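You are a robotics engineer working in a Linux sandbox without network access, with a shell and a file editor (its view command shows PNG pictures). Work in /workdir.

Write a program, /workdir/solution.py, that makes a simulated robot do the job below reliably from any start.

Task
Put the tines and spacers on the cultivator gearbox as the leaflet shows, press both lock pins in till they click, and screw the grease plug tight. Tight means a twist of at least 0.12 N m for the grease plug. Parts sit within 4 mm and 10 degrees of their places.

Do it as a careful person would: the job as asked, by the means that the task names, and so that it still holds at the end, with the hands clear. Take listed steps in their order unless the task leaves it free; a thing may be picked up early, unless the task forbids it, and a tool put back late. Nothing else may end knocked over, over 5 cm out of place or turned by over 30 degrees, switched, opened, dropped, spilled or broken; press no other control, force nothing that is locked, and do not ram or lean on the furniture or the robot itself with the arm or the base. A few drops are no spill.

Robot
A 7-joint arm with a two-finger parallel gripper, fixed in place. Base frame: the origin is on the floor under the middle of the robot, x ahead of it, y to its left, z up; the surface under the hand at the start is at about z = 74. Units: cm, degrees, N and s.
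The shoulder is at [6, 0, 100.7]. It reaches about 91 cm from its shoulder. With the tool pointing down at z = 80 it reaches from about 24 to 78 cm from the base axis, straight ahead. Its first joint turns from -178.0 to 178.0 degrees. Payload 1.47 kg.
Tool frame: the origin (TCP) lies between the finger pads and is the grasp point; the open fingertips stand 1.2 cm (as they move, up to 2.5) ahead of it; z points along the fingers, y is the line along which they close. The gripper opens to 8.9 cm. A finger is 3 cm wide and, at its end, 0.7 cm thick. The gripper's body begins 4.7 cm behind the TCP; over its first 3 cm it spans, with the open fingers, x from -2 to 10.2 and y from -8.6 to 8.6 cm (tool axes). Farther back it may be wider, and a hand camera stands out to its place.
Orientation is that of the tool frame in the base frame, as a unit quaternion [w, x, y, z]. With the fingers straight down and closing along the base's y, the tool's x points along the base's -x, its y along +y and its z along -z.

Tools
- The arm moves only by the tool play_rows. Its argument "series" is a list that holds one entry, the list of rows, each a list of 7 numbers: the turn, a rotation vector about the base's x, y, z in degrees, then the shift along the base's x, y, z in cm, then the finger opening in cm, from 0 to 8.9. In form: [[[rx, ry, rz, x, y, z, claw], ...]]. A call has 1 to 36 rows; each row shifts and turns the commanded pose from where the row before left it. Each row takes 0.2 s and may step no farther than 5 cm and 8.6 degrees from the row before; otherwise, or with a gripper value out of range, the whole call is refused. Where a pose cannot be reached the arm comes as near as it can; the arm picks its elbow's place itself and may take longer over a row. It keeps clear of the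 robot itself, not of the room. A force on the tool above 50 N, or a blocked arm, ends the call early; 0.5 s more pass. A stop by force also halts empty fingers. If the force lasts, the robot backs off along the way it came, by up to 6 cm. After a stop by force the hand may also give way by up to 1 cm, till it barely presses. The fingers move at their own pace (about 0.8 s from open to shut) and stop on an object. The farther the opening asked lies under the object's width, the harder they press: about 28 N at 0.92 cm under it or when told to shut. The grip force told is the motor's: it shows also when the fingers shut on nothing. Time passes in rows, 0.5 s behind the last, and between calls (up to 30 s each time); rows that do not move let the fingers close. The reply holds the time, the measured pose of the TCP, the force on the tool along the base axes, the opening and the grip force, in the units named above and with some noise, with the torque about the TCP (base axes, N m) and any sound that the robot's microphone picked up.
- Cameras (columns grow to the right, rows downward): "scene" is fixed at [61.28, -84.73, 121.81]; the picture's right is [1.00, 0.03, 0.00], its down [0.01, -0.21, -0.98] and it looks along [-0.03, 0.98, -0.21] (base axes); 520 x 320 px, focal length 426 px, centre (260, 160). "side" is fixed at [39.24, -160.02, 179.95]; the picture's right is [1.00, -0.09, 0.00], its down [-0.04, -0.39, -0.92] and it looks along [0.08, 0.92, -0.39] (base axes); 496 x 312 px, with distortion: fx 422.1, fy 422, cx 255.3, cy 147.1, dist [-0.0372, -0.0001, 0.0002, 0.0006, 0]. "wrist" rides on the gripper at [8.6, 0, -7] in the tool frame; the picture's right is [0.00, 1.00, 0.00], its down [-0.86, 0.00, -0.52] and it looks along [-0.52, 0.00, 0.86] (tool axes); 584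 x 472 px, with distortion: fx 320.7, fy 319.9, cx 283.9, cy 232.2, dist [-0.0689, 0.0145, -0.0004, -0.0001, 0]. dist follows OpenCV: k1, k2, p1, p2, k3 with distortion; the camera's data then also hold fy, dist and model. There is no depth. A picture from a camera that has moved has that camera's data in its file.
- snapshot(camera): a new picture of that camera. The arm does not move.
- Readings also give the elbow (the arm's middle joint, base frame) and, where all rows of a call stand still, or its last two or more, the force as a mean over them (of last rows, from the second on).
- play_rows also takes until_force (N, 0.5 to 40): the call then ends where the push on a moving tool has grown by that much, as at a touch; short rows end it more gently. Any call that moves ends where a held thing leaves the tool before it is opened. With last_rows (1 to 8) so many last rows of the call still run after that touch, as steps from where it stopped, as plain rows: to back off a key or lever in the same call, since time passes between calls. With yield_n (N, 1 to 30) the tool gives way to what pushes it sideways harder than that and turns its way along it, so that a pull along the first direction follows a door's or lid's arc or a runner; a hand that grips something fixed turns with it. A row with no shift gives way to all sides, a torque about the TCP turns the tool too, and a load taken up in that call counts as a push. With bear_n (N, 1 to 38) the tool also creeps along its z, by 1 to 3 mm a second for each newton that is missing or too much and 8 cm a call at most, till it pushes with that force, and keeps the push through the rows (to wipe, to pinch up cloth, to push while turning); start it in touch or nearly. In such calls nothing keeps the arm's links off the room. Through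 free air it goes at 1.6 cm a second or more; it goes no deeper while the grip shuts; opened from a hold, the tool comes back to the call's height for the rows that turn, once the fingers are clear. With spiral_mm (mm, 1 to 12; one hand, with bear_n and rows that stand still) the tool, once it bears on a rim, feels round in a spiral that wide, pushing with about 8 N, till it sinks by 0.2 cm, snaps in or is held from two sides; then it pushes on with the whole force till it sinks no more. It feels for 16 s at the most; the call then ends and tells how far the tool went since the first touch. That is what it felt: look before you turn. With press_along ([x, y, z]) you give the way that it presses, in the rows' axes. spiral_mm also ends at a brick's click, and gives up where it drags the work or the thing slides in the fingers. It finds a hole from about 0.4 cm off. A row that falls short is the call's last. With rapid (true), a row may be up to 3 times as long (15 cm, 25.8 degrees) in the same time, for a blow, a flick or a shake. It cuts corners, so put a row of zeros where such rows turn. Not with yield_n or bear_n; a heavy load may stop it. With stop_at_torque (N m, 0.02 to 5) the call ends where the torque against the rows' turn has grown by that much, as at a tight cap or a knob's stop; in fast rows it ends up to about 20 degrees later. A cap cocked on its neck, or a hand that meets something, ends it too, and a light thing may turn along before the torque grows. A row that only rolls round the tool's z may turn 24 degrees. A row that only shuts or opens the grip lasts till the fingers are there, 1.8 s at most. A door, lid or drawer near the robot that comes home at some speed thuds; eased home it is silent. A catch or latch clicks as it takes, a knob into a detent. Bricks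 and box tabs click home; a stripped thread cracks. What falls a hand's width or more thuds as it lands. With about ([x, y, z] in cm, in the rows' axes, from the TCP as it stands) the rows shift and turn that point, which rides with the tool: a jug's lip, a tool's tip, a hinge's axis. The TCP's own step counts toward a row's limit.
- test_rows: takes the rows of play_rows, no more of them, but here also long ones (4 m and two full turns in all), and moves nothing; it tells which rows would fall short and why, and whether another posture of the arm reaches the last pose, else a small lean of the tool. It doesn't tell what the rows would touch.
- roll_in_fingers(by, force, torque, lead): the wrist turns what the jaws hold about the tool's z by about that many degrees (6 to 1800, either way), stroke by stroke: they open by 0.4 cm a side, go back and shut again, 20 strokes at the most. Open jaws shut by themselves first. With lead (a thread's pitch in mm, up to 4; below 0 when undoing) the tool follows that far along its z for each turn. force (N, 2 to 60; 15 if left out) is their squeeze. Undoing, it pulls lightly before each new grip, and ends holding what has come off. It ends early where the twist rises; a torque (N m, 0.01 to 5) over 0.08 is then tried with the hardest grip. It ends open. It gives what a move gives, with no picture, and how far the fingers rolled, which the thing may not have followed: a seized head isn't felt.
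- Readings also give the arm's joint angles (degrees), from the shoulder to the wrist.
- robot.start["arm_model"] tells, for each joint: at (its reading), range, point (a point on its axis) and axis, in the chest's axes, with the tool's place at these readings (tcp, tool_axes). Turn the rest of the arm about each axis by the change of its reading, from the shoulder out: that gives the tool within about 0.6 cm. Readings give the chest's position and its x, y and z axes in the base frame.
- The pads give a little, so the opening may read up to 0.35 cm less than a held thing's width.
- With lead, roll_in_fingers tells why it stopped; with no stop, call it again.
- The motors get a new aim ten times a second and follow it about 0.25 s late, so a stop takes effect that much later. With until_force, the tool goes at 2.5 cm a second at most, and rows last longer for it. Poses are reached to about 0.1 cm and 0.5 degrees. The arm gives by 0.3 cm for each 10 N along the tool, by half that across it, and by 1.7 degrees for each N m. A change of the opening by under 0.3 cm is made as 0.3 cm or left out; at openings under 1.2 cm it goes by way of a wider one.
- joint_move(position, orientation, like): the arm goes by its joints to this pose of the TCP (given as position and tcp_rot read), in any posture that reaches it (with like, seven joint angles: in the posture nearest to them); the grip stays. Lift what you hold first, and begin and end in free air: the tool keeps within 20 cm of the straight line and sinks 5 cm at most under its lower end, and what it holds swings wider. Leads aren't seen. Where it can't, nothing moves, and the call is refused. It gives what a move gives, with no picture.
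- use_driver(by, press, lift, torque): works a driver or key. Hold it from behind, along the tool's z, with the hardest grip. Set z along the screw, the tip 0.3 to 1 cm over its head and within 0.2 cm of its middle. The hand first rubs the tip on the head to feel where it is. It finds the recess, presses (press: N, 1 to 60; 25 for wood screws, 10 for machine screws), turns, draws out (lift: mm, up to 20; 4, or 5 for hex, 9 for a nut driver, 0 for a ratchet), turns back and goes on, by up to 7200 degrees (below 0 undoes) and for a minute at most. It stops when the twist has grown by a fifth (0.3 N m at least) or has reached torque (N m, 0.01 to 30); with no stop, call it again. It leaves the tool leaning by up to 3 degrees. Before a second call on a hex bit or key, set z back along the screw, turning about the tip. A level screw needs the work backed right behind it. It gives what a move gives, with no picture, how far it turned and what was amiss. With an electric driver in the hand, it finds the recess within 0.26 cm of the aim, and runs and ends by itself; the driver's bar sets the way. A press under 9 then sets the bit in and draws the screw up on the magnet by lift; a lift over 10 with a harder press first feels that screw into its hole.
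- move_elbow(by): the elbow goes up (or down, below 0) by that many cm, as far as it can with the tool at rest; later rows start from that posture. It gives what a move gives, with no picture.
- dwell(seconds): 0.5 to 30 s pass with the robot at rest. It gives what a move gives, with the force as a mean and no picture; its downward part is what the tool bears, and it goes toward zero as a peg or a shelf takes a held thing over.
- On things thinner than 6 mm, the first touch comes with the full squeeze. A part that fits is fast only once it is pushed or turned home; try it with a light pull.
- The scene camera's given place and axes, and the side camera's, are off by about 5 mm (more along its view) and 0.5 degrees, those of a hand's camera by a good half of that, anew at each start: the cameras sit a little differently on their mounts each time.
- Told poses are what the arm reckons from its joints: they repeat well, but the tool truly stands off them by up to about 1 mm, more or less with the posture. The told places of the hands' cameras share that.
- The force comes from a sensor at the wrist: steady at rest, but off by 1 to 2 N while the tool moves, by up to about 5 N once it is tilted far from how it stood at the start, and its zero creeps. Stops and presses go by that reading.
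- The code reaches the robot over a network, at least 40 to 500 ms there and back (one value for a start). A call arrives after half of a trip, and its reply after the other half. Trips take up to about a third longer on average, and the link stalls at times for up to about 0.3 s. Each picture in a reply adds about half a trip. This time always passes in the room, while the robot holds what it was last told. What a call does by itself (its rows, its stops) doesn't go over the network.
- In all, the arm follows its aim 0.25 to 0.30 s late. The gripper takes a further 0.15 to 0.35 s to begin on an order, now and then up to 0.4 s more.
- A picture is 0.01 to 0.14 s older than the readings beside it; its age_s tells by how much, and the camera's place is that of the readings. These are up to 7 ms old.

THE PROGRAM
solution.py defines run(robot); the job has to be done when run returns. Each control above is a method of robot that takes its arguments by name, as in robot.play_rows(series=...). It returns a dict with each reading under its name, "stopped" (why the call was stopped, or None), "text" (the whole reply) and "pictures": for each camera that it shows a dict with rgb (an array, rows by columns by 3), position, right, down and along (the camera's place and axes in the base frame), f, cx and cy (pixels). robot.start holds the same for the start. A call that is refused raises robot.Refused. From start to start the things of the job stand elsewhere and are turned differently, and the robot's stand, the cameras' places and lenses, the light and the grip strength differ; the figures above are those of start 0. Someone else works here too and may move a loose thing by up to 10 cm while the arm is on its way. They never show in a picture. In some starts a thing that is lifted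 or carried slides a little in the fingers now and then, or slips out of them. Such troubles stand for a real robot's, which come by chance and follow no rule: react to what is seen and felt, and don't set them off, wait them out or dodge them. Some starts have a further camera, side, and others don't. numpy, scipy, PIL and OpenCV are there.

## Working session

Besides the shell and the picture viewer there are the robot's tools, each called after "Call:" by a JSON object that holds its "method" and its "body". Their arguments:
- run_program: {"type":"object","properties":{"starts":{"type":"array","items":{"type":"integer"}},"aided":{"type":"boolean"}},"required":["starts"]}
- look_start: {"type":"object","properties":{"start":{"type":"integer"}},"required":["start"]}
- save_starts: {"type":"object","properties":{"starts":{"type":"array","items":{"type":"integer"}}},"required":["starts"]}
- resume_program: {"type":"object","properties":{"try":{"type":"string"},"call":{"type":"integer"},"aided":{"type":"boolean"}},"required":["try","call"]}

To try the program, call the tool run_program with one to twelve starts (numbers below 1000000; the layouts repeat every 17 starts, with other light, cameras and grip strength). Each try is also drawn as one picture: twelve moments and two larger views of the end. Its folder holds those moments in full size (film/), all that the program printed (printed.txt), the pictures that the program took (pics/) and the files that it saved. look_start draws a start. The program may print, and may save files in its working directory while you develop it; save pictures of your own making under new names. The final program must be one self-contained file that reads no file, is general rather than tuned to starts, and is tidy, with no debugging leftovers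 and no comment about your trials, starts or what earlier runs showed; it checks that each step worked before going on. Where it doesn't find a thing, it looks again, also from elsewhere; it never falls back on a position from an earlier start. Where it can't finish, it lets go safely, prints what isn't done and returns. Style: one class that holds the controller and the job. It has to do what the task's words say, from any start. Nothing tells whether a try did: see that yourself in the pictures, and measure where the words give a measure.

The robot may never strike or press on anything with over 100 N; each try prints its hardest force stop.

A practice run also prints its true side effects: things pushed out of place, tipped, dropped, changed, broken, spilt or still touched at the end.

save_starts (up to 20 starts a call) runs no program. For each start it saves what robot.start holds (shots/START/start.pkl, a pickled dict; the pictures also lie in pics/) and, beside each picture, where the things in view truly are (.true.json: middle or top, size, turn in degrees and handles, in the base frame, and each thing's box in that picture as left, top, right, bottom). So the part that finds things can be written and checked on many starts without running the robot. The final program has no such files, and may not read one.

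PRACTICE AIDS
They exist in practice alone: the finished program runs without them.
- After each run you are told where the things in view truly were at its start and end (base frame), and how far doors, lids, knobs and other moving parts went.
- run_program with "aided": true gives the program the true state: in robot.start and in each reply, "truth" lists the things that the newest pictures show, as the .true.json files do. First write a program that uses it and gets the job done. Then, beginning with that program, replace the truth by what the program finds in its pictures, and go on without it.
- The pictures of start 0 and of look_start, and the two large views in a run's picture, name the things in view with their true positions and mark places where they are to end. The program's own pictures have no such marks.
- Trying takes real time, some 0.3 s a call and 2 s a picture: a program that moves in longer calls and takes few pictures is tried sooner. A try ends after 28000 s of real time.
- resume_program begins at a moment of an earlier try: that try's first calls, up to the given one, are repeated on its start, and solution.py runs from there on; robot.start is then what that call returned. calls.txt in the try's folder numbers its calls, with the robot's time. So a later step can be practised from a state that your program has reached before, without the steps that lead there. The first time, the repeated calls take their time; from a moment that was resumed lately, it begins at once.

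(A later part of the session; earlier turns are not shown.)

Call:
{"method": "run_program", "body": {"starts": [2,3,5,6,8,10,11,15], "aided": true}}

```text
start 2: the program ran to its end; ended at 449 s after 296 calls; force stops 0; side effects: none; picture: runs/016_start2/film.png
truly, at the start (base frame, cm): dust cap middle [18.4, 51.7, 77.3], turned -135.0 degrees; short spacer middle [14.2, 55.9, 76.3], turned -135.0 degrees; star tine middle [22.9, 68.9, 82.7], turned 45.0 degrees; long spacer middle [9.4, 60.6, 76.3], turned -135.0 degrees; star tine middle [16.5, 75.3, 82.7], turned 45.0 degrees; end collar middle [4.8, 65.3, 76.7], turned -135.0 degrees; dust cap middle [44.6, 25.5, 77.3], turned -135.0 degrees; short spacer middle [48.8, 21.3, 76.3], turned -135.0 degrees; star tine middle [61.8, 30.0, 82.7], turned 45.0 degrees; long spacer middle [53.6, 16.5, 76.3], turned -135.0 degrees; star tine middle [68.2, 23.7, 82.7], turned 45.0 degrees; end collar middle [58.2, 11.9, 76.7], turned -135.0 degrees; lock pin middle [26.8, 40.8, 75.6], turned 99.0 degrees; lock pin middle [35.7, 29.1, 75.6], turned 123.0 degrees; grease plug middle [31.3, 32.8, 76.1], turned 103.0 degrees
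truly, at the end (base frame, cm): dust cap middle [38.1, 50.3, 85.9], turned -135.0 degrees; short spacer middle [37.1, 51.3, 85.9], turned -135.0 degrees; star tine middle [35.7, 52.7, 85.9], turned -144.0 degrees; star tine middle [31.9, 56.5, 85.9], turned 57.0 degrees; end collar middle [30.7, 57.7, 85.9], turned -136.0 degrees; dust cap middle [43.2, 45.2, 85.9], turned -135.0 degrees; star tine middle [45.6, 42.8, 85.9], turned -132.0 degrees; long spacer middle [47.5, 40.9, 85.9], turned 45.0 degrees; star tine middle [49.4, 39.0, 85.9], turned 44.0 degrees; lock pin middle [26.8, 40.8, 75.6], turned 99.0 degrees; lock pin middle [34.6, 33.9, 75.6], turned 105.0 degrees; grease plug middle [31.3, 32.8, 76.1], turned 103.0 degrees; cultivator gearbox middle [41.7, 48.8, 83.6], turned -45.0 degrees; tine kit board middle [39.2, 46.3, 78.3], turned -45.0 degrees; tine leaflet middle [70.5, 58.5, 87.3], turned -37.0 degrees; camshaft middle [23.1, 65.6, 48.2], turned -45.0 degrees
F [ 0.4  0.1 -0.4] w 2.69 j [ 57  30 -24  95  14  59  74] 
 303.3 right long spacer home c [ 9.79 -0.07 11.  ] lean 0 h -0 F [ 7.2 -1.7  0.6] w 2.69 j [ 63  28 -23  96  12  58  81] 
 321.3 left long spacer picked cost 0.5 c [-31.19 -13.07   4.32] lean 0 h 180 F [ 0.2 -0.1 -0.3] w 2.69 j [ 85  38   4  90  -3  52 -46] 
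 328.9 left long spacer on c [-15.93  -0.07  11.02] lean 0 h -180 F [ 0.1  0.6 -0.5] w 2.69 j [ 68  38   1  79  -1  64 -65] 
 332.5 left long spacer home c [-9.74 -0.07 11.02] lean 0 h -180 F [-5.7  1.6 -1.5] w 2.69 j [ 65  33  -2  87   1  60 -72] 
 348.5 right tine picked cost 0.4 c [36.47  2.34 13.  ] lean 0 h 90 F [ 0.1 -0.5 -3.4] w 0.29 j [ 33  45 -22  62  16  76 -32] 
   !! lifted right tine : right tine HELD at [36.47  2.48 13.3 ] off [-0.01  0.14  0.3 ] ang 2 92.0 90
 356.4 right tine on c [15.57 -0.03 10.96] lean 0 h 90 F [ 0.2 -0.5 -2.6] w 0.29 j [ 56  26 -20  94  10  61 -13] 
 358.7 right tine home c [12.38 -0.02 11.  ] lean 0 h 90 F [ 5.   0.1 -3. ] w 0.29 j [ 58  26 -20  95   9  60  -9] 
 376.4 left tine picked cost 1.4 c [-36.48   2.45  13.14] lean 19 h 90 F [ 0.5 -0.2 -3.1] w 0.29 j [ 89  58 -10  42  -4  66  41] 
 384.3 left tine on c [-15.68  -0.02  10.99] lean 19 h 90 F [ 0.4 -0.2 -5.4] w 0.29 j [ 82  24 -14 102  -4  38  28] 
 386.7 left tine home c [-12.36  -0.03  10.99] lean 19 h 90 F [-5.   1.3 -7. ] w 0.29 j [ 79  22 -14 106  -3  35  25] 
 404.0 right end collar picked cost 0.6 c [ 37.77 -13.03   4.66] lean 10 h 0 F [ 0.1 -1.  -0.5] w 3.36 j [ 39  35 -36 102  32  60  33] 
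 415.4 right end collar on c [14.99 -0.03 11.  ] lean 10 h 0 F [ 0.3 -0.4 -1.5] w 3.36 j [ 60  32 -32  93  30  64  63] 
 416.8 right end collar home c [14.05  0.03 11.02] lean 10 h -0 F [ 5.6  0.4 -1.6] w 3.36 j [ 62  32 -32  94  29  63  64] 
 434.9 left end collar picked cost 0.9 c [-37.85 -13.03   4.77] lean 10 h 180 F [0.4 0.1 0.1] w 3.36 j [ 94  56   1  56  -8  75 -38] 
 442.6 left end collar on c [-14.9    0.03  11.03] lean 10 h -180 F [0.4 0.1 0. ] w 3.36 j [ 73  42  -2  72  -8  71 -61] 
 443.9 left end collar home c [-14.17  -0.03  11.08] lean 9 h -180 F [-5.4  0.5 -0.9] w 3.36 j [ 73  40  -2  74  -8  70 -62] 
 447.0  TROUBLE no way to take it where it lies c [-15.71   0.02  16.34] lean 10 h -180 F [0.4 0.4 0.2] w 4.37 j [ 73  39  -2  70  -8  75 -62] 
time_s: 447.0
position: [29.56, 58.85, 91.34]
tcp_rot: [0.08, 0.379, 0.921, -0.031]
wrist_force: [0.5, 0.0, 0.2]
wrist_torque: [0.02, 0.12, 0.01]
width: 4.37
grasp_force: 0.0
joint angles: [72.7, 39.2

start 3: the program ran to its end; ended at 627 s after 366 calls; force stops 1, the hardest at 50 N; side effects: none; picture: runs/016_start3/film.png
truly, at the start (base frame, cm): dust cap middle [22.0, 41.1, 77.3], turned -135.0 degrees; short spacer middle [17.7, 45.3, 76.3], turned -135.0 degrees; star tine middle [26.5, 58.3, 82.7], turned 45.0 degrees; long spacer middle [13.0, 50.0, 76.3], turned -135.0 degrees; star tine middle [20.1, 64.7, 82.7], turned 45.0 degrees; end collar middle [8.3, 54.7, 76.7], turned -135.0 degrees; dust cap middle [48.1, 14.9, 77.3], turned -135.0 degrees; short spacer middle [52.4, 10.7, 76.3], turned -135.0 degrees; star tine middle [65.4, 19.4, 82.7], turned 45.0 degrees; long spacer middle [57.1, 5.9, 76.3], turned -135.0 degrees; star tine middle [71.7, 13.1, 82.7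], turned 45.0 degrees; end collar middle [61.8, 1.3, 76.7], turned -135.0 degrees; lock pin middle [29.8, 21.7, 74.7], turned 3.0 degrees; lock pin middle [41.2, 17.3, 75.6], turned 93.0 degrees; grease plug middle [37.3, 21.4, 76.1], turned 10.0 degrees; cultivator gearbox middle [45.2, 38.2, 83.6], turned -45.0 degrees
truly, at the end (base frame, cm): dust cap middle [41.6, 39.7, 85.9], turned -135.0 degrees; short spacer middle [40.7, 40.7, 85.9], turned -135.0 degrees; star tine middle [39.2, 42.1, 85.9], turned 45.0 degrees; long spacer middle [37.3, 44.0, 85.9], turned -135.0 degrees; star tine middle [35.4, 45.9, 85.9], turned 45.0 degrees; end collar middle [34.2, 47.1, 85.9], turned -135.0 degrees; dust cap middle [46.7, 34.6, 85.9], turned 45.0 degrees; short spacer middle [47.7, 33.6, 85.9], turned -135.0 degrees; star tine middle [49.1, 32.2, 85.9], turned 45.0 degrees; long spacer middle [51.1, 30.3, 85.9], turned -135.0 degrees; star tine middle [52.9, 28.4, 85.9], turned 45.0 degrees; end collar middle [54.2, 27.2, 85.9], turned -135.0 degrees; lock pin middle [33.2, 48.1, 86.5], turned -122.0 degrees; lock pin middle [55.2, 26.2, 86.5], turned -73.0 degrees; grease plug middle [44.2, 37.1, 91.7], turned 162.0 degrees; cultivator gearbox middle [45.2, 38.2, 83.6], turned -45.0 degrees
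-7.1  0.4 -4.2] w 0.27 j [ 66  18 -10 106   4  57   9] 
 371.5 right end collar picked cost 0.6 c [ 37.73 -13.02   4.74] lean 10 h 0 F [-0.1 -0.6 -0.7] w 3.35 j [ 24  39 -33  94  30  64  25] 
 378.4 right end collar on c [14.85 -0.02 11.03] lean 10 h 0 F [ 0.3 -0.3 -0.3] w 3.35 j [ 51  28 -32  99  27  63  53] 
 379.7 right end collar home c [14.02 -0.06 11.02] lean 10 h -0 F [ 5.4  0.5 -1.3] w 3.35 j [ 52  28 -32 100  26  63  54] 
 396.6 left end collar picked cost 0.6 c [-37.85 -13.02   4.71] lean 10 h -180 F [ 0.1  0.2 -0.8] w 3.35 j [ 90  32   1  98  -9  58 -39] 
 403.5 left end collar on c [-14.92   0.01  10.96] lean 10 h -180 F [ 0.1  0.1 -0.5] w 3.35 j [ 70  24  -6 101  -8  59 -66] 
 404.8 left end collar home c [-14.12  -0.04  11.01] lean 10 h -180 F [-6.1  0.4 -0.8] w 3.35 j [ 69  23  -6 102  -8  58 -67] 
 420.7 right lock pin picked cost 2.0 c [ 14.02 -14.95   3.61] lean 45 h 121 F [ 0.1 -0.4 -0.3] w 1.27 j [ 103  -33  -95  153   51   13 -122] 
 435.6 right lock pin in c [15.51  0.04 13.85] lean 45 h -20 F [0.2 0.1 0.6] w 1.27 j [ 3 30  7 96 42 74 56] stopped in row 13: the force on the tool
 454.0 right lock pin pressed -0.14         snap c [16.39  0.07 15.88] lean 2 h -0 F [ 1.7 -1.4 36.1] w 0.0 j [ 23  20   4 100   1  59  72] 
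 468.2 left lock pin picked cost 2.8 c [ -5.93 -15.09   3.59] lean 45 h 60 F [ 0.5  0.4 -0.6] w 1.27 j [  34   -4   31  158 -101   31  143] 
 482.1 left lock pin in c [-15.5   -0.02  14.5 ] lean 45 h -180 F [-0.4 -0.1 -0.6] w 1.27 j [ 80  39  -3  78 -35  90 -50] stopped in row 9: the force on the tool 
   !! left left lock pin : left lock pin  at [-15.54  -0.01  13.1 ] off [-0.03  0.01 -0.3 ] ang 1 -77.0 1
 495.5 left lock pin pressed -0.07       snap c [-16.39   0.07  15.95] lean 0 h 179 F [ 0.5 -0.8  0.5] w 0.0 j [ 57  19   5 102  -2  58 -72] stopped in row 7: the force on the tool 
 511.1 grease plug picked cost 1.3 c [  6.24 -16.01   4.63] lean 0 h -140 F [0.4 0.1 0. ] w 2.48 j [  41   -1   -7  147   -1   35 -140] 
 524.4 grease plug in c [ 0.04  0.03 17.57] lean 0 h 10 F [0.6 0.2 0.4] w 2.48 j [ 41  13   3 104   0  63  79] stopped in row 10: the force on the tool
 600.5 grease plug rolled 1060.0       snap                       c [ 0.01  0.05 19.28] lean 1 h -70 F [0.4 0.1 0.1] w 3.75 j [ 41  14   3 104  -1  63 160] 
 622.3 grease plug rolled 11.0       snap                        c [ 0.03  0.09 19.37] lean 1 h 88 F [ 0.4 -0.5  0.6] w 3.75 j [ 27  14  19 104  -4  62   4] the twist at the wrist rose to the torqu
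DONE

start 5: the program crashed; ended at 362 s after 278 calls; force stops 0; side effects: cu pin r is still touched; picture: runs/016_start5/film.png
truly, at the start (base frame, cm): dust cap middle [32.6, 44.6, 77.3], turned -135.0 degrees; short spacer middle [28.3, 48.8, 76.3], turned -135.0 degrees; star tine middle [37.1, 61.8, 82.7], turned 45.0 degrees; long spacer middle [23.6, 53.6, 76.3], turned -135.0 degrees; star tine middle [30.7, 68.2, 82.7], turned 45.0 degrees; end collar middle [18.9, 58.2, 76.7], turned -135.0 degrees; dust cap middle [58.7, 18.5, 77.3], turned -135.0 degrees; short spacer middle [63.0, 14.2, 76.3], turned -135.0 degrees; star tine middle [76.0, 23.0, 82.7], turned 45.0 degrees; long spacer middle [67.7, 9.5, 76.3], turned -135.0 degrees; star tine middle [82.3, 16.6, 82.7], turned 45.0 degrees; end collar middle [72.4, 4.8, 76.7], turned -135.0 degrees; lock pin middle [38.2, 26.6, 74.7], turned 28.0 degrees; lock pin middle [49.4, 31.9, 75.6], turned 11.0 degrees; grease plug middle [48.3, 26.8, 76.1], turned 40.0 degrees
truly, at the end (base frame, cm): dust cap middle [52.3, 43.2, 85.9], turned -135.0 degrees; short spacer middle [51.3, 44.2, 85.9], turned -135.0 degrees; star tine middle [49.8, 45.6, 85.9], turned 46.0 degrees; long spacer middle [47.9, 47.5, 85.9], turned 45.0 degrees; star tine middle [46.0, 49.4, 85.9], turned 47.0 degrees; end collar middle [44.8, 50.7, 85.9], turned -135.0 degrees; dust cap middle [57.3, 38.1, 85.9], turned -135.0 degrees; short spacer middle [58.3, 37.1, 85.9], turned -135.0 degrees; star tine middle [59.7, 35.7, 85.9], turned -144.0 degrees; long spacer middle [61.7, 33.8, 85.9], turned -135.0 degrees; star tine middle [63.5, 31.9, 85.9], turned 45.0 degrees; end collar middle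 [64.7, 30.7, 85.9], turned 45.0 degrees; lock pin middle [38.2, 26.6, 74.7], turned 28.0 degrees; lock pin middle [41.0, 34.6, 99.5], turned -13.0 degrees; grease plug middle [48.3, 26.8, 76.1], turned 40.0 degrees; cultivator gearbox middle [55.8, 41.7, 83.6], turned -45.0 degrees
9.7 right end collar picked cost 1.4 c [ 37.77 -13.04   4.64] lean 10 h 0 F [-0.   0.3 -0.9] w 3.36 j [  9  61 -19  50  24  79  38] 
 317.4 right end collar on c [15.03  0.07 10.98] lean 14 h 1 F [ 0.1  0.4 -0.3] w 3.36 j [ 33  42 -17  76  28  62  52] 
 318.6 right end collar home c [14.15 -0.07 11.01] lean 14 h 0 F [ 7.2  1.7 -1.7] w 3.36 j [ 34  40 -17  78  28  60  53] 
 336.2 left end collar picked cost 0.6 c [-37.68 -13.09   4.61] lean 10 h -180 F [ 0.  -0.1 -0.5] w 3.36 j [ 81  40   0  85 -10  61 -49] 
 344.1 left end collar on c [-14.98  -0.03  11.  ] lean 10 h -180 F [-0.   0.6 -0.4] w 3.36 j [ 60  40  -4  74  -8  67 -74] 
 345.2 left end collar home c [-14.1   -0.05  10.97] lean 10 h -180 F [-5.7 -0.1 -1.8] w 3.36 j [ 59  40  -3  76  -8  67 -76] 
 359.9 right lock pin picked cost 2.1 c [ -5.04 -14.92   3.69] lean 45 h 120 F [-0.1  0.5 -0.3] w 1.27 j [  60   10  -21  142  111   30 -138] 
Traceback (most recent call last):
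  File "solution.py", line 711, in run
    try: d.run(); print('DONE')
         ~~~~~^^
  File "solution.py", line 626, in run
    self.set_in(part)
    ~~~~~~~~~~~^^^^^^
  File "solution.py", line 578, in set_in
    self.carry(part, (plan.place[0] + 1.3 * Z, plan.place[1]), plan.put[1])
    ~~~~~~~~~~^^^^^^^^^^^^^^^^^^^^^^^^^^^^^^^^^^^^^^^^^^^^^^^^^^^^^^^^^^^^^
  File "solution.py", line 533, in carry
    self.travel(self.tool_for(part, place, near))
    ~~~~~~~~~~~^^^^^^^^^^^^^^^^^^^^^^^^^^^^^^^^^^
  File "solution.py", line 366, in travel
    self.swing_to(self.raised(goal, 27))
    ~~~~~~~~~~~~~^^^^^^^^^^^^^^^^^^^^^^^
  File "solution.py", line 385, in swing_to
    if self.call("joint_move", position=(self.origin + self.axes @ pose[0]).tolist(), orientation=[w, x, y, z], like=joints.tolist()):
       ~~~~~~~~~^^^^^^^^^^^^^^^^^^^^^^^^^^^^^^^^^^^^^^^^^^^^^^^^^^^^^^^^^^^^^^^^^^^^^^^^^^^^^^^^^^^^^^^^^^^^^^^^^^^^^^^^^^^^^^^^^^^^^
  File "solution.py", line 250, in call
    self.reply = getattr(self.robot, control)(**arguments)
                 ~~~~~~~~~~~~~~~~~~~~~~~~~~~~^^^^^^^^^^^^^
Refused: it found no way there; nothing moved

start 6: the program ran to its end; ended at 479 s after 309 calls; force stops 0; side effects: none; picture: runs/016_start6/film.png
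truly, at the start (base frame, cm): dust cap middle [29.0, 41.1, 77.3], turned -135.0 degrees; short spacer middle [24.8, 45.3, 76.3], turned -135.0 degrees; star tine middle [33.5, 58.3, 82.7], turned 45.0 degrees; star tine middle [27.2, 64.7, 82.7], turned 45.0 degrees; dust cap middle [55.2, 14.9, 77.3], turned -135.0 degrees; short spacer middle [59.4, 10.7, 76.3], turned -135.0 degrees; star tine middle [72.4, 19.4, 82.7], turned 45.0 degrees; long spacer middle [64.2, 5.9, 76.3], turned -135.0 degrees; star tine middle [78.8, 13.1, 82.7], turned 45.0 degrees; end collar middle [68.8, 1.3, 76.7], turned -135.0 degrees; lock pin middle [37.1, 29.9, 75.6], turned 81.0 degrees; lock pin middle [51.7, 20.5, 75.6], turned 124.0 degrees; grease plug middle [40.8, 22.9, 76.1], turned -178.0 degrees
truly, at the end (base frame, cm): dust cap middle [48.7, 39.7, 85.9], turned -135.0 degrees; star tine middle [46.3, 42.1, 85.9], turned 62.0 degrees; star tine middle [42.4, 45.9, 85.9], turned 54.0 degrees; dust cap middle [53.8, 34.6, 85.9], turned -135.0 degrees; star tine middle [56.2, 32.2, 85.9], turned 44.0 degrees; long spacer middle [58.1, 30.3, 85.9], turned -135.0 degrees; star tine middle [60.0, 28.3, 85.9], turned 44.0 degrees; end collar middle [61.2, 27.2, 85.9], turned -135.0 degrees; lock pin middle [37.4, 31.2, 75.6], turned -15.0 degrees; lock pin middle [50.3, 23.9, 75.7], turned -74.0 degrees; grease plug middle [40.8, 22.9, 76.1], turned -178.0 degrees; tine kit board middle [49.8, 35.7, 78.3], turned -45.0 degrees; cultivator gearbox middle [52.3, 38.2, 83.6], turned -45.0 degrees; engine block middle [59.7, 45.6, 53.0], turned -45.0 degrees; governor gear middle [37.6, 46.8, 45.7], turned -45.0 degrees
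.1 -1. ] w 2.69 j [ 45  38 -29  83  20  64  58] 
 321.3 right long spacer home c [ 9.69 -0.04 11.  ] lean 0 h -0 F [ 7.1  1.7 -1.4] w 2.69 j [ 52  34 -29  90  18  61  64] 
 339.4 left long spacer picked cost 0.5 c [-31.22 -13.07   4.41] lean 0 h 180 F [ 0.7  0.3 -1.3] w 2.69 j [ 71  22   4 115  -2  43 -58] 
 349.1 left long spacer on c [-15.94   0.03  10.97] lean 0 h 180 F [ 0.6  0.1 -1. ] w 2.69 j [ 56  28  -1  94   0  58 -79] 
 352.7 left long spacer home c [-9.69 -0.   10.94] lean 0 h -180 F [-4.   0.5 -1.5] w 2.69 j [ 53  27  -4  96   2  57 -86] 
 369.2 right tine picked cost 0.7 c [36.53  2.33 13.16] lean 19 h 90 F [ 0.4  0.3 -3.2] w 0.29 j [ 18  49 -20  58  30  62 -50] 
 379.3 right tine on c [15.6   0.04 11.01] lean 19 h 90 F [ 0.8  0.2 -3.4] w 0.29 j [ 42  23 -21 105  25  38 -39] 
 381.7 right tine home c [12.32 -0.01 11.1 ] lean 19 h 90 F [ 6.2  1.9 -4.7] w 0.29 j [ 46  20 -21 109  22  36 -34] 
 398.4 left tine picked cost 0.5 c [-36.49   2.29  13.17] lean 10 h 90 F [ 0.7  0.4 -3.8] w 0.29 j [78 37 -7 74 -1 60 28] 
 406.4 left tine on c [-15.63  -0.08  10.92] lean 10 h 90 F [ 0.5  0.8 -3.1] w 0.29 j [ 65  20 -11 105   3  46   8] 
 408.8 left tine home c [-12.42  -0.02  11.  ] lean 10 h 90 F [-4.7  1.2 -2.5] w 0.29 j [ 62  19 -11 106   4  45   3] 
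 426.5 right end collar picked cost 0.6 c [ 37.78 -13.02   4.78] lean 10 h 0 F [ 0.7  0.6 -1. ] w 3.36 j [ 16  53 -30  68  31  74  28] 
 434.3 right end collar on c [14.9   0.04 10.97] lean 10 h -0 F [ 0.6  0.1 -0.6] w 3.36 j [ 41  42 -29  77  29  73  52] 
 435.6 right end collar home c [14.08  0.01 10.93] lean 10 h -1 F [ 5.9  1.  -1.9] w 3.36 j [ 42  41 -29  79  29  72  53] 
 454.3 left end collar picked cost 0.6 c [-37.79 -12.96   4.68] lean 10 h -180 F [ 0.8  0.6 -0.7] w 3.36 j [ 84  33   0  97  -9  57 -45] 
 462.0 left end collar on c [-14.98   0.    11.  ] lean 10 h -180 F [ 0.7  0.7 -0.4] w 3.36 j [ 63  30  -5  92  -8  61 -72] 
 463.4 left end collar home c [-14.09  -0.04  10.95] lean 10 h -180 F [-5.2  0.5 -1. ] w 3.36 j [ 62  30  -5  92  -8  60 -74] 
   !! locate right lock pin : right lock pin  at [  8.67 -10.03   0.7 ] off [2.12 3.96 0.1 ] ang 1 -29.0 90
 477.5  TROUBLE no way to take it where it lies c [  4.75 -17.02   6.52] lean 30 h 60 F [ 0.7  0.4 -0.3] w 2.88 j [-14   4  37 148 -97   6 103] 
time_s: 477.5
position: [42.59, 21.73, 81.52]
tcp_rot: [-0.034, 0.957, 0.127, 0.259]
wrist_force: [0.8, -0.2, -0.3]
wrist_torque: [0.02, 0.09, 0.02]
width: 2.88
grasp_force: 0.0
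joint angles: [-13.9,

start 8: the program ran to its end; ended at 426 s after 297 calls; force stops 1, the hardest at 50 N; side effects: cu pin l is still touched; picture: runs/016_start8/film.png
truly, at the start (base frame, cm): dust cap middle [11.3, 51.7, 77.3], turned -135.0 degrees; short spacer middle [7.1, 55.9, 76.3], turned -135.0 degrees; star tine middle [15.8, 68.9, 82.7], turned 45.0 degrees; long spacer middle [2.4, 60.6, 76.3], turned -135.0 degrees; star tine middle [9.5, 75.3, 82.7], turned 45.0 degrees; end collar middle [-2.3, 65.3, 76.7], turned -135.0 degrees; dust cap middle [37.5, 25.5, 77.3], turned -135.0 degrees; short spacer middle [41.8, 21.3, 76.3], turned -135.0 degrees; star tine middle [54.7, 30.0, 82.7], turned 45.0 degrees; long spacer middle [46.5, 16.5, 76.3], turned -135.0 degrees; star tine middle [61.1, 23.7, 82.7], turned 45.0 degrees; end collar middle [51.2, 11.9, 76.7], turned -135.0 degrees; lock pin middle [12.8, 41.9, 75.0], turned -99.0 degrees; lock pin middle [32.8, 34.2, 75.6], turned 97.0 degrees; grease plug middle [21.9, 36.2, 76.1], turned 144.0 degrees; cultivator gearbox middle [34.6, 48.8, 83.6], turned -45.0 degrees
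truly, at the end (base frame, cm): dust cap middle [31.0, 50.3, 85.9], turned -135.0 degrees; short spacer middle [30.0, 51.3, 85.9], turned -135.0 degrees; star tine middle [28.6, 52.7, 85.9], turned 47.0 degrees; long spacer middle [26.7, 54.6, 85.9], turned -135.0 degrees; star tine middle [24.8, 56.5, 85.9], turned -146.0 degrees; end collar middle [23.6, 57.7, 85.9], turned -135.0 degrees; dust cap middle [36.1, 45.2, 85.9], turned 45.0 degrees; short spacer middle [37.1, 44.2, 85.9], turned -135.0 degrees; star tine middle [38.5, 42.8, 85.9], turned -135.0 degrees; long spacer middle [40.4, 40.9, 85.9], turned -135.0 degrees; star tine middle [42.4, 39.0, 85.9], turned -135.0 degrees; end collar middle [43.6, 37.8, 85.9], turned -135.0 degrees; lock pin middle [12.8, 42.1, 75.0], turned -112.0 degrees; grease plug middle [21.9, 36.2, 76.1], turned 144.0 degrees; tine kit board middle [32.2, 46.3, 78.3], turned -45.0 degrees; cultivator gearbox middle [34.6, 48.8, 83.6], turned -45.0 degrees
   0  86   0  61 -59] 
 267.9 left long spacer home c [-9.8  -0.08 11.01] lean 0 h -180 F [-7.3  1.2 -1.5] w 2.69 j [ 70  27   0  95   0  57 -65] 
 282.8 right tine picked cost 0.4 c [36.48  2.38 13.09] lean 0 h 90 F [-0.4 -0.4 -3. ] w 0.27 j [ 42  29 -24  88  12  66 -29] 
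 293.2 right tine on c [15.61  0.06 10.94] lean 0 h 90 F [-0.1 -0.8 -2.6] w 0.27 j [ 61  16 -19 108   7  56  -7] 
 295.5 right tine home c [12.4   0.01 10.95] lean 1 h 90 F [ 5.9 -0.1 -2.2] w 0.27 j [ 63  16 -18 108   5  56  -1] 
 310.3 left tine picked cost 1.4 c [-36.48   2.42  13.12] lean 19 h 90 F [-0.6 -0.1 -3.6] w 0.27 j [ 94  56  -6  45 -10  66  49] 
 317.4 left tine on c [-15.67  -0.04  10.94] lean 19 h 90 F [-1.2 -1.3 -6.1] w 0.27 j [ 85  20  -9 107 -11  37  40] 
 320.1 left tine home c [-12.42  -0.03  10.97] lean 19 h 90 F [-1.8 -1.  -5.5] w 0.27 j [ 83  17 -10 112 -11  35  37] stopped in row 8: the force on the tool 
 335.3 right end collar picked cost 0.6 c [ 37.87 -13.02   4.64] lean 10 h 0 F [ 0.  -0.3 -0.1] w 3.36 j [ 46  23 -38 120  29  52  35] 
 341.9 right end collar on c [14.86  0.03 10.99] lean 10 h 0 F [ 0.2 -0.4 -0.2] w 3.36 j [ 67  21 -31 109  25  57  68] 
 343.1 right end collar home c [14.03  0.   10.96] lean 10 h -0 F [ 4.7  0.1 -0.6] w 3.36 j [ 68  21 -31 109  25  56  69] 
 360.0 left end collar picked cost 1.3 c [-37.75 -13.04   4.63] lean 10 h -180 F [-0.6 -0.4 -0.1] w 3.36 j [ 98  60   4  51  -9  78 -32] 
 366.9 left end collar on c [-15.01  -0.02  10.92] lean 10 h 180 F [-0.6 -0.6 -0.3] w 3.36 j [ 78  37  -1  79  -8  69 -54] 
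 368.1 left end collar home c [-14.09  -0.09  11.02] lean 9 h -180 F [-5.9  0.4 -1. ] w 3.36 j [ 79  36  -3  82  -7  68 -56] 
 385.9 right lock pin picked cost 3.2 c [  5.13 -14.9    3.61] lean 45 h 60 F [-1.3  0.2 -1.8] w 1.28 j [ 61  -1  12 155 -94  36 142] 
 397.4 right lock pin in c [15.53  0.06 14.  ] lean 45 h 10 F [0.1 0.  1.2] w 1.28 j [21 34  5 88 35 86 50] stopped in row 12: the force on the tool
 410.7 right lock pin pressed -0.03       snap c [16.26  0.03 15.99] lean 1 h 0 F [-0.1 -0.3  0.7] w 0.0 j [ 42  15   0 108   0  57  87] stopped in row 8: the force on the tool 
 426.0  TROUBLE the fingers read 0.00 cm, they do not hold it c [-11.58 -20.49   2.92] lean 38 h -155 F [-1.6 -0.8  4.6] w 0.0 j [100  14  -3 140 -64  42  -8] 
time_s: 426.0
position: [10.91, 41.43, 77.92]
tcp_rot: [0.299, 0.162, 0.931, 0.13]
wrist_force: [-1.7, 0.5, 4.6]
mean force: [-1.51, 0.51, 2.86]
wrist_torque: [-0.02, -0.24, -0.13]
width: 0.0
grasp_fo

start 10: the program ran to its end; ended at 303 s after 178 calls; force stops 0; side effects: none; picture: runs/016_start10/film.png
truly, at the start (base frame, cm): dust cap middle [11.4, 44.6, 77.3], turned -135.0 degrees; short spacer middle [7.1, 48.8, 76.3], turned -135.0 degrees; star tine middle [15.9, 61.8, 82.7], turned 45.0 degrees; long spacer middle [2.4, 53.6, 76.3], turned -135.0 degrees; star tine middle [9.5, 68.2, 82.7], turned 45.0 degrees; end collar middle [-2.3, 58.2, 76.7], turned -135.0 degrees; dust cap middle [37.5, 18.4, 77.3], turned -135.0 degrees; short spacer middle [41.8, 14.2, 76.3], turned -135.0 degrees; star tine middle [54.8, 22.9, 82.7], turned 45.0 degrees; long spacer middle [46.5, 9.4, 76.3], turned -135.0 degrees; star tine middle [61.1, 16.6, 82.7], turned 45.0 degrees; end collar middle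 [51.2, 4.8, 76.7], turned -135.0 degrees; lock pin middle [27.3, 25.2, 75.6], turned 5.0 degrees; grease plug middle [27.3, 32.4, 76.1], turned -98.0 degrees; cultivator gearbox middle [34.7, 41.7, 83.6], turned -45.0 degrees; tine kit board middle [32.2, 39.2, 78.3], turned -45.0 degrees
truly, at the end (base frame, cm): dust cap middle [31.1, 43.2, 85.9], turned -135.0 degrees; short spacer middle [30.0, 44.2, 85.9], turned -135.0 degrees; star tine middle [15.9, 61.8, 82.7], turned 45.0 degrees; long spacer middle [2.4, 53.6, 76.3], turned -135.0 degrees; star tine middle [9.5, 68.2, 82.7], turned 45.0 degrees; end collar middle [-2.3, 58.2, 76.7], turned -135.0 degrees; dust cap middle [36.2, 38.1, 85.9], turned 51.0 degrees; star tine middle [54.8, 23.0, 82.7], turned 45.0 degrees; long spacer middle [46.5, 9.4, 76.3], turned -135.0 degrees; star tine middle [61.1, 16.6, 82.7], turned 45.0 degrees; end collar middle [51.2, 4.8, 76.7], turned -135.0 degrees; lock pin middle [19.0, 35.3, 75.6], turned -15.0 degrees; lock pin middle [26.7, 28.1, 75.6], turned 135.0 degrees; grease plug middle [27.3, 32.4, 76.1], turned -98.0 degrees; cultivator gearbox middle [34.7, 41.7, 83.6], turned -45.0 degrees; tine kit board middle [32.2, 39.2, 78.3], turned -45.0 degrees
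ked cost 1.6 c [ -4.89 -13.87   3.59] lean 0 h -138 F [ 0.3  0.1 -0.3] w 1.28 j [  66   -1    1  148    0   33 -109] 
 109.7 right lock pin picked cost 3.4 c [  3.93 -14.92   3.63] lean 0 h 90 F [-0.   0.4  0.1] w 1.28 j [ 56  -9  -1 157   0  32  10] 
 134.0 left lock pin picked cost 1.4 c [ -6.02 -15.05   3.58] lean 0 h 120 F [ 0.4  0.4 -0.1] w 1.28 j [ 66  -2   4 150   0  32  -6] 
 164.2 right dust cap picked cost 0.5 c [ 18.46 -13.02   5.3 ] lean 10 h 0 F [-0.2  0.1  0.2] w 4.56 j [ 33   3  -3 140  -4  47  78] 
 173.1 right dust cap on c [15.02  0.01 10.99] lean 0 h -0 F [ 0.1  0.4 -0.1] w 4.56 j [ 36  10   1 121   0  49  82] 
 179.4 right dust cap home c [ 3.65 -0.01 10.96] lean 0 h -0 F [1.  0.6 0. ] w 4.56 j [ 44   9   7 122  -2  49  97] stopped in row 24: the force on the tool
 199.7 left dust cap picked cost 0.4 c [-18.47 -13.07   5.29] lean 0 h 180 F [-0.   0.1  0.1] w 4.56 j [ 81  11   3 131  -1  38 -50] 
 210.5 left dust cap on c [-14.99  -0.03  11.02] lean 0 h 180 F [-0.   0.1  0.1] w 4.56 j [ 72  20   1 107   0  54 -62] 
 216.2 left dust cap home c [-3.6  -0.   11.04] lean 0 h -180 F [-7.7  0.8 -0.7] w 4.56 j [ 63  12  -2 118   1  50 -75] 
 237.0 right short spacer picked cost 2.2 c [ 24.5  -12.98   4.32] lean 0 h -0 F [-0.3 -0.1 -0.1] w 2.69 j [ 19   1   2 145   0  34  66] 
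 245.3 right short spacer on c [15.18  0.03 11.01] lean 0 h 0 F [ 0.3 -0.1 -0.7] w 2.69 j [ 28  10   9 121  -2  50  84] 
 250.6 right short spacer home c [ 5.02  0.06 11.  ] lean 1 h 0 F [ 5.1 -0.4 -1.4] w 2.69 j [ 35  10  14 121  -4  50  97] 
 270.5 left short spacer picked cost 2.0 c [-24.45 -13.06   4.21] lean 10 h 180 F [ 0.3  0.1 -0.3] w 2.69 j [ 90  15   2 129 -16  30 -30] 
 279.2 left short spacer on c [-15.16  -0.03  10.98] lean 0 h -180 F [0.  0.  0.1] w 2.69 j [ 73  20  -1 107   1  53 -63] 
 284.6 left short spacer home c [-5.01 -0.03 11.01] lean 0 h 180 F [-5.7  1.  -0.9] w 2.69 j [ 65  13  -3 117   1  50 -74] 
 301.8  TROUBLE the arm stopped on its way: stopped in row 4: the held thing left the tool; the commanded pose is now the measured one c [27.51  2.46 13.16] lean 0 h 90 F [-0.   0.1  0.2] w 0.0 j [ 45  16 -22 104   7  60 -25] stopped in row 4: the held thing left th
time_s: 301.8
position: [54.79, 22.95, 92.47]
tcp_rot: [0.0, 0.924, 0.383, -0.001]
wrist_force: [0.1, 0.1, 0.2]
wrist_torque: [-0.02, 0.02, 0.0]
width: 0.0
grasp_force: 22.9
joint angles: [45.0, 16.4,
   !! trouble : right tine HELD at [27.49  2.51  7.7 ] off [-0.02  0.05 -5.46] ang 0 90.0 90

start 11: the program ran to its end; ended at 484 s after 323 calls; force stops 0; side effects: none; picture: runs/016_start11/film.png
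truly, at the start (base frame, cm): dust cap middle [11.3, 44.6, 77.3], turned -135.0 degrees; short spacer middle [7.1, 48.8, 76.3], turned -135.0 degrees; star tine middle [15.8, 61.8, 82.7], turned 45.0 degrees; long spacer middle [2.4, 53.6, 76.3], turned -135.0 degrees; star tine middle [9.5, 68.2, 82.7], turned 45.0 degrees; end collar middle [-2.3, 58.2, 76.7], turned -135.0 degrees; dust cap middle [37.5, 18.5, 77.3], turned -135.0 degrees; short spacer middle [41.8, 14.2, 76.3], turned -135.0 degrees; star tine middle [54.7, 23.0, 82.7], turned 45.0 degrees; long spacer middle [46.5, 9.5, 76.3], turned -135.0 degrees; star tine middle [61.1, 16.6, 82.7], turned 45.0 degrees; end collar middle [51.2, 4.8, 76.7], turned -135.0 degrees; lock pin middle [23.4, 37.7, 75.7], turned 164.0 degrees; lock pin middle [25.5, 29.6, 75.6], turned 89.0 degrees; grease plug middle [28.2, 21.2, 76.1], turned 111.0 degrees; cultivator gearbox middle [34.6, 41.7, 83.6], turned -45.0 degrees
truly, at the end (base frame, cm): dust cap middle [31.0, 43.2, 85.9], turned -135.0 degrees; short spacer middle [30.0, 44.2, 85.9], turned -135.0 degrees; star tine middle [28.6, 45.6, 85.9], turned 79.0 degrees; long spacer middle [26.7, 47.5, 85.9], turned -135.0 degrees; star tine middle [24.8, 49.4, 85.9], turned 53.0 degrees; end collar middle [23.6, 50.6, 85.9], turned -136.0 degrees; dust cap middle [36.1, 38.1, 85.9], turned -135.0 degrees; short spacer middle [37.1, 37.1, 85.9], turned -135.0 degrees; star tine middle [38.5, 35.7, 85.9], turned -137.0 degrees; long spacer middle [40.4, 33.8, 85.9], turned 45.0 degrees; star tine middle [42.3, 31.9, 85.9], turned 38.0 degrees; lock pin middle [26.7, 28.0, 75.7], turned -45.0 degrees; lock pin middle [19.7, 34.6, 75.7], turned -15.0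 degrees; grease plug middle [28.2, 21.2, 76.1], turned 111.0 degrees; cultivator gearbox middle [34.6, 41.7, 83.6], turned -45.0 degrees; tine kit board middle [32.2, 39.3, 78.3], turned -45.0 degrees
.2 right long spacer on c [15.98 -0.01 10.95] lean 0 h -0 F [ 0.4 -0.4 -1.1] w 2.7 j [ 38  10  -2 121   1  49  80] 
 341.7 right long spacer home c [ 9.76 -0.05 11.  ] lean 0 h -1 F [ 7.5 -0.1 -0.6] w 2.7 j [ 42   9   1 122   0  49  89] 
 359.5 left long spacer picked cost 0.5 c [-31.31 -12.99   4.44] lean 0 h -180 F [-0.1 -0.  -1.1] w 2.7 j [ 91  26   4 110  -3  44 -39] 
 366.9 left long spacer on c [-15.98  -0.01  11.02] lean 0 h -180 F [-0.1 -0.2 -0.7] w 2.7 j [ 74  20  -1 106   0  53 -62] 
 370.8 left long spacer home c [-9.77 -0.02 11.04] lean 0 h -180 F [-1.3  0.4 -0.9] w 2.7 j [ 70  15  -2 113   1  51 -68] stopped in row 14: the force on the tool
 386.8 right tine picked cost 0.4 c [36.5   2.39 13.11] lean 0 h 90 F [-0.4 -0.3 -3.2] w 0.27 j [ 38  24 -26  95  11  64 -36] 
 394.4 right tine on c [15.63  0.05 11.02] lean 0 h 90 F [ 0.3 -0.3 -3. ] w 0.27 j [ 56   8 -19 119   3  53 -10] 
 396.7 right tine home c [12.33  0.04 11.03] lean 0 h 90 F [ 6.3 -0.5 -3.3] w 0.27 j [ 58   7 -17 120   2  53  -5] 
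 413.1 left tine picked cost 0.5 c [-36.46   2.43  13.13] lean 10 h 90 F [-0.1 -0.1 -3.8] w 0.27 j [ 88  40   2  69 -10  64  48] 
 424.4 left tine on c [-15.57   0.03  11.  ] lean 10 h 90 F [-0.3 -0.  -3.5] w 0.27 j [ 73  12   0 116  -7  43  34] 
 426.8 left tine home c [-12.41  -0.07  11.03] lean 10 h 90 F [-6.   0.2 -4.7] w 0.27 j [ 71   9   0 120  -6  42  30] 
 443.5 right end collar picked cost 0.6 c [ 37.74 -12.95   4.7 ] lean 10 h -0 F [-0.4 -0.1 -1.2] w 3.34 j [ 33  20 -32 122  23  51  31] 
 452.7 right end collar on c [14.9   0.02 10.99] lean 10 h 0 F [-0.4 -0.3 -0.9] w 3.34 j [ 53  12 -21 119  18  53  66] 
 454.1 right end collar home c [14.1   0.03 11.06] lean 10 h -0 F [ 6.6  0.2 -1.9] w 3.34 j [ 53  12 -20 119  17  53  68] 
 471.1 left end collar picked cost 0.6 c [-37.8  -13.01   4.7 ] lean 10 h -180 F [-0.2 -0.5 -1.2] w 3.34 j [ 99  41   2  83  -8  65 -30] 
 478.4 left end collar on c [-15.03   0.02  11.  ] lean 10 h 180 F [-0.4 -0.6 -0.5] w 3.34 j [ 79  24  -3 101  -8  61 -54] 
 479.7 left end collar home c [-14.11  -0.06  11.12] lean 10 h 180 F [-7.5  0.1 -1. ] w 3.34 j [ 78  22  -3 102  -8  60 -55] 
 482.4  TROUBLE no way to take it where it lies c [-15.63  -0.07  16.4 ] lean 10 h 180 F [-0.5 -0.4 -0.1] w 4.37 j [ 78  20  -3 100  -9  66 -55] 
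time_s: 482.4
position: [22.49, 51.66, 91.4]
tcp_rot: [0.082, 0.382, 0.92, -0.029]
wrist_force: [-0.6, 0.1, -0.1]
wrist_torque: [-0.03, -0.08, 0.04]
width: 4.37
grasp_force: 0.0
joint angles: [78.0, 1

start 15: the program ran to its end; ended at 428 s after 262 calls; force stops 0; side effects: none; picture: runs/016_start15/film.png
truly, at the start (base frame, cm): dust cap middle [54.6, 8.5, 77.3], turned 180.0 degrees; short spacer middle [54.6, 14.5, 76.3], turned 180.0 degrees; star tine middle [69.9, 17.5, 82.7], turned 0.0 degrees; long spacer middle [54.6, 21.2, 76.3], turned 180.0 degrees; star tine middle [69.9, 26.5, 82.7], turned 0.0 degrees; end collar middle [54.6, 27.8, 76.7], turned 180.0 degrees; dust cap middle [54.6, -28.5, 77.3], turned 180.0 degrees; short spacer middle [54.6, -34.5, 76.3], turned 180.0 degrees; star tine middle [69.9, -37.5, 82.7], turned 0.0 degrees; long spacer middle [54.6, -41.2, 76.3], turned 180.0 degrees; star tine middle [69.9, -46.5, 82.7], turned 0.0 degrees; end collar middle [54.6, -47.8, 76.7], turned 180.0 degrees; lock pin middle [52.7, -4.1, 75.6], turned 77.0 degrees; lock pin middle [50.1, -6.6, 75.6], turned -17.0 degrees; grease plug middle [51.0, -22.8, 76.1], turned -42.0 degrees
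truly, at the end (base frame, cm): dust cap middle [67.5, -6.4, 85.9], turned 180.0 degrees; star tine middle [67.5, -3.0, 85.9], turned 1.0 degrees; star tine middle [67.5, 2.4, 85.9], turned 180.0 degrees; dust cap middle [67.5, -13.6, 85.9], turned 180.0 degrees; star tine middle [67.4, -17.0, 85.9], turned 0.0 degrees; star tine middle [67.4, -22.4, 85.9], turned 0.0 degrees; end collar middle [54.1, -45.1, 75.5], turned -100.0 degrees; cultivator gearbox middle [69.0, -10.0, 83.6], turned -90.0 degrees; tine kit board middle [65.5, -10.0, 78.3], turned -90.0 degrees
t tine on c [-15.64  -0.03  11.  ] lean 0 h 90 F [ 0.2 -0.2 -2.6] w 0.29 j [ 16  33 -15  84   9  64   0] 
 272.1 left tine home c [-6.99  0.01 11.02] lean 0 h 90 F [-4.5 -0.8 -2.2] w 0.29 j [  9  32 -16  84  10  65  -9] 
 290.4 right long spacer picked cost 0.5 c [ 31.2  -13.     4.31] lean 0 h 0 F [ 0.2 -0.3 -0.9] w 2.69 j [-19  48 -32  79  27  60  34] 
 298.8 right long spacer on c [15.9   0.01 10.96] lean 0 h 0 F [ 0.2 -0.2 -0.6] w 2.69 j [ -6  50 -30  64  24  72  55] 
 302.8 right long spacer home c [ 9.81  0.02 11.  ] lean 0 h -0 F [ 0.7  0.1 -0.8] w 2.69 j [  3  44 -33  74  24  68  59] stopped in row 14: the force on the tool
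 321.9 left long spacer picked cost 0.5 c [-31.23 -13.03   4.33] lean 0 h -180 F [ 0.  -0.1 -0.7] w 2.69 j [ 25  24   0 113   0  43 -65] 
 334.7 left long spacer on c [-15.9    0.02  10.99] lean 0 h 180 F [ 0.1 -0.2 -0.8] w 2.69 j [  9  34  -3  85   2  61 -84] 
 338.3 left long spacer home c [-9.75  0.04 11.  ] lean 0 h -180 F [-5.5 -0.6 -0.4] w 2.69 j [  5  33  -5  86   3  61 -91] 
 356.8 right tine picked cost 2.9 c [36.47  2.33 13.02] lean 40 h 90 F [-0.2 -0.  -2.8] w 0.29 j [-34  45 -13  76  57  42 -79] 
 369.5 right tine on c [15.63 -0.08 10.95] lean 41 h 90 F [ 0.3  1.1 -2.7] w 0.29 j [-19  22  -6 115  74  18 -91] 
 372.6 right tine home c [12.44 -0.08 10.95] lean 41 h 90 F [ 1.5  1.8 -3.4] w 0.29 j [-17  20  -3 118  78  14 -92] stopped in row 8: the force on the tool 
 391.2 left tine picked cost 0.5 c [-36.53   2.4   13.14] lean 10 h 90 F [-0.3 -0.5 -3.3] w 0.29 j [24 40 -1 69 -4 62 25] 
 402.3 left tine on c [-15.62  -0.04  10.93] lean 10 h 90 F [ 0.  -0.2 -2.9] w 0.29 j [ 8 25 -3 98  1 48  5] 
 404.8 left tine home c [-12.39  -0.04  10.98] lean 10 h 90 F [-4.4 -1.  -2.3] w 0.29 j [ 5 24 -4 98  2 47  1] 
 424.7 right end collar picked cost 1.5 c [ 37.83 -13.     4.73] lean 10 h 180 F [-0.2 -0.2 -0.5] w 3.36 j [ -40   44   -3   81   -7   48 -127] 
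 427.1  TROUBLE the arm stopped on its way: stopped in row 4: the held thing left the tool; the commanded pose is now the measured one c [ 37.88 -12.96  16.31] lean 10 h 180 F [-0.2 -0.1  0.1] w 2.4 j [ -40   37   -2   74   -7   62 -129] stopped in row 4: the held thing left th
time_s: 427.1
position: [54.53, -46.51, 92.74]
tcp_rot: [0.065, 0.705, 0.704, -0.059]
wrist_force: [-0.1, 0.2, 0.1]
wrist_torque: [-0.05, -0.03, -0.01]
width: 2.4
grasp_force: 0.0
joint angles: [-40.2
   !! trouble : right end collar HELD at [ 35.1 -13.4   0.5] off [ -2.78  -0.44 -15.81] ang 90 -370.0 0
```

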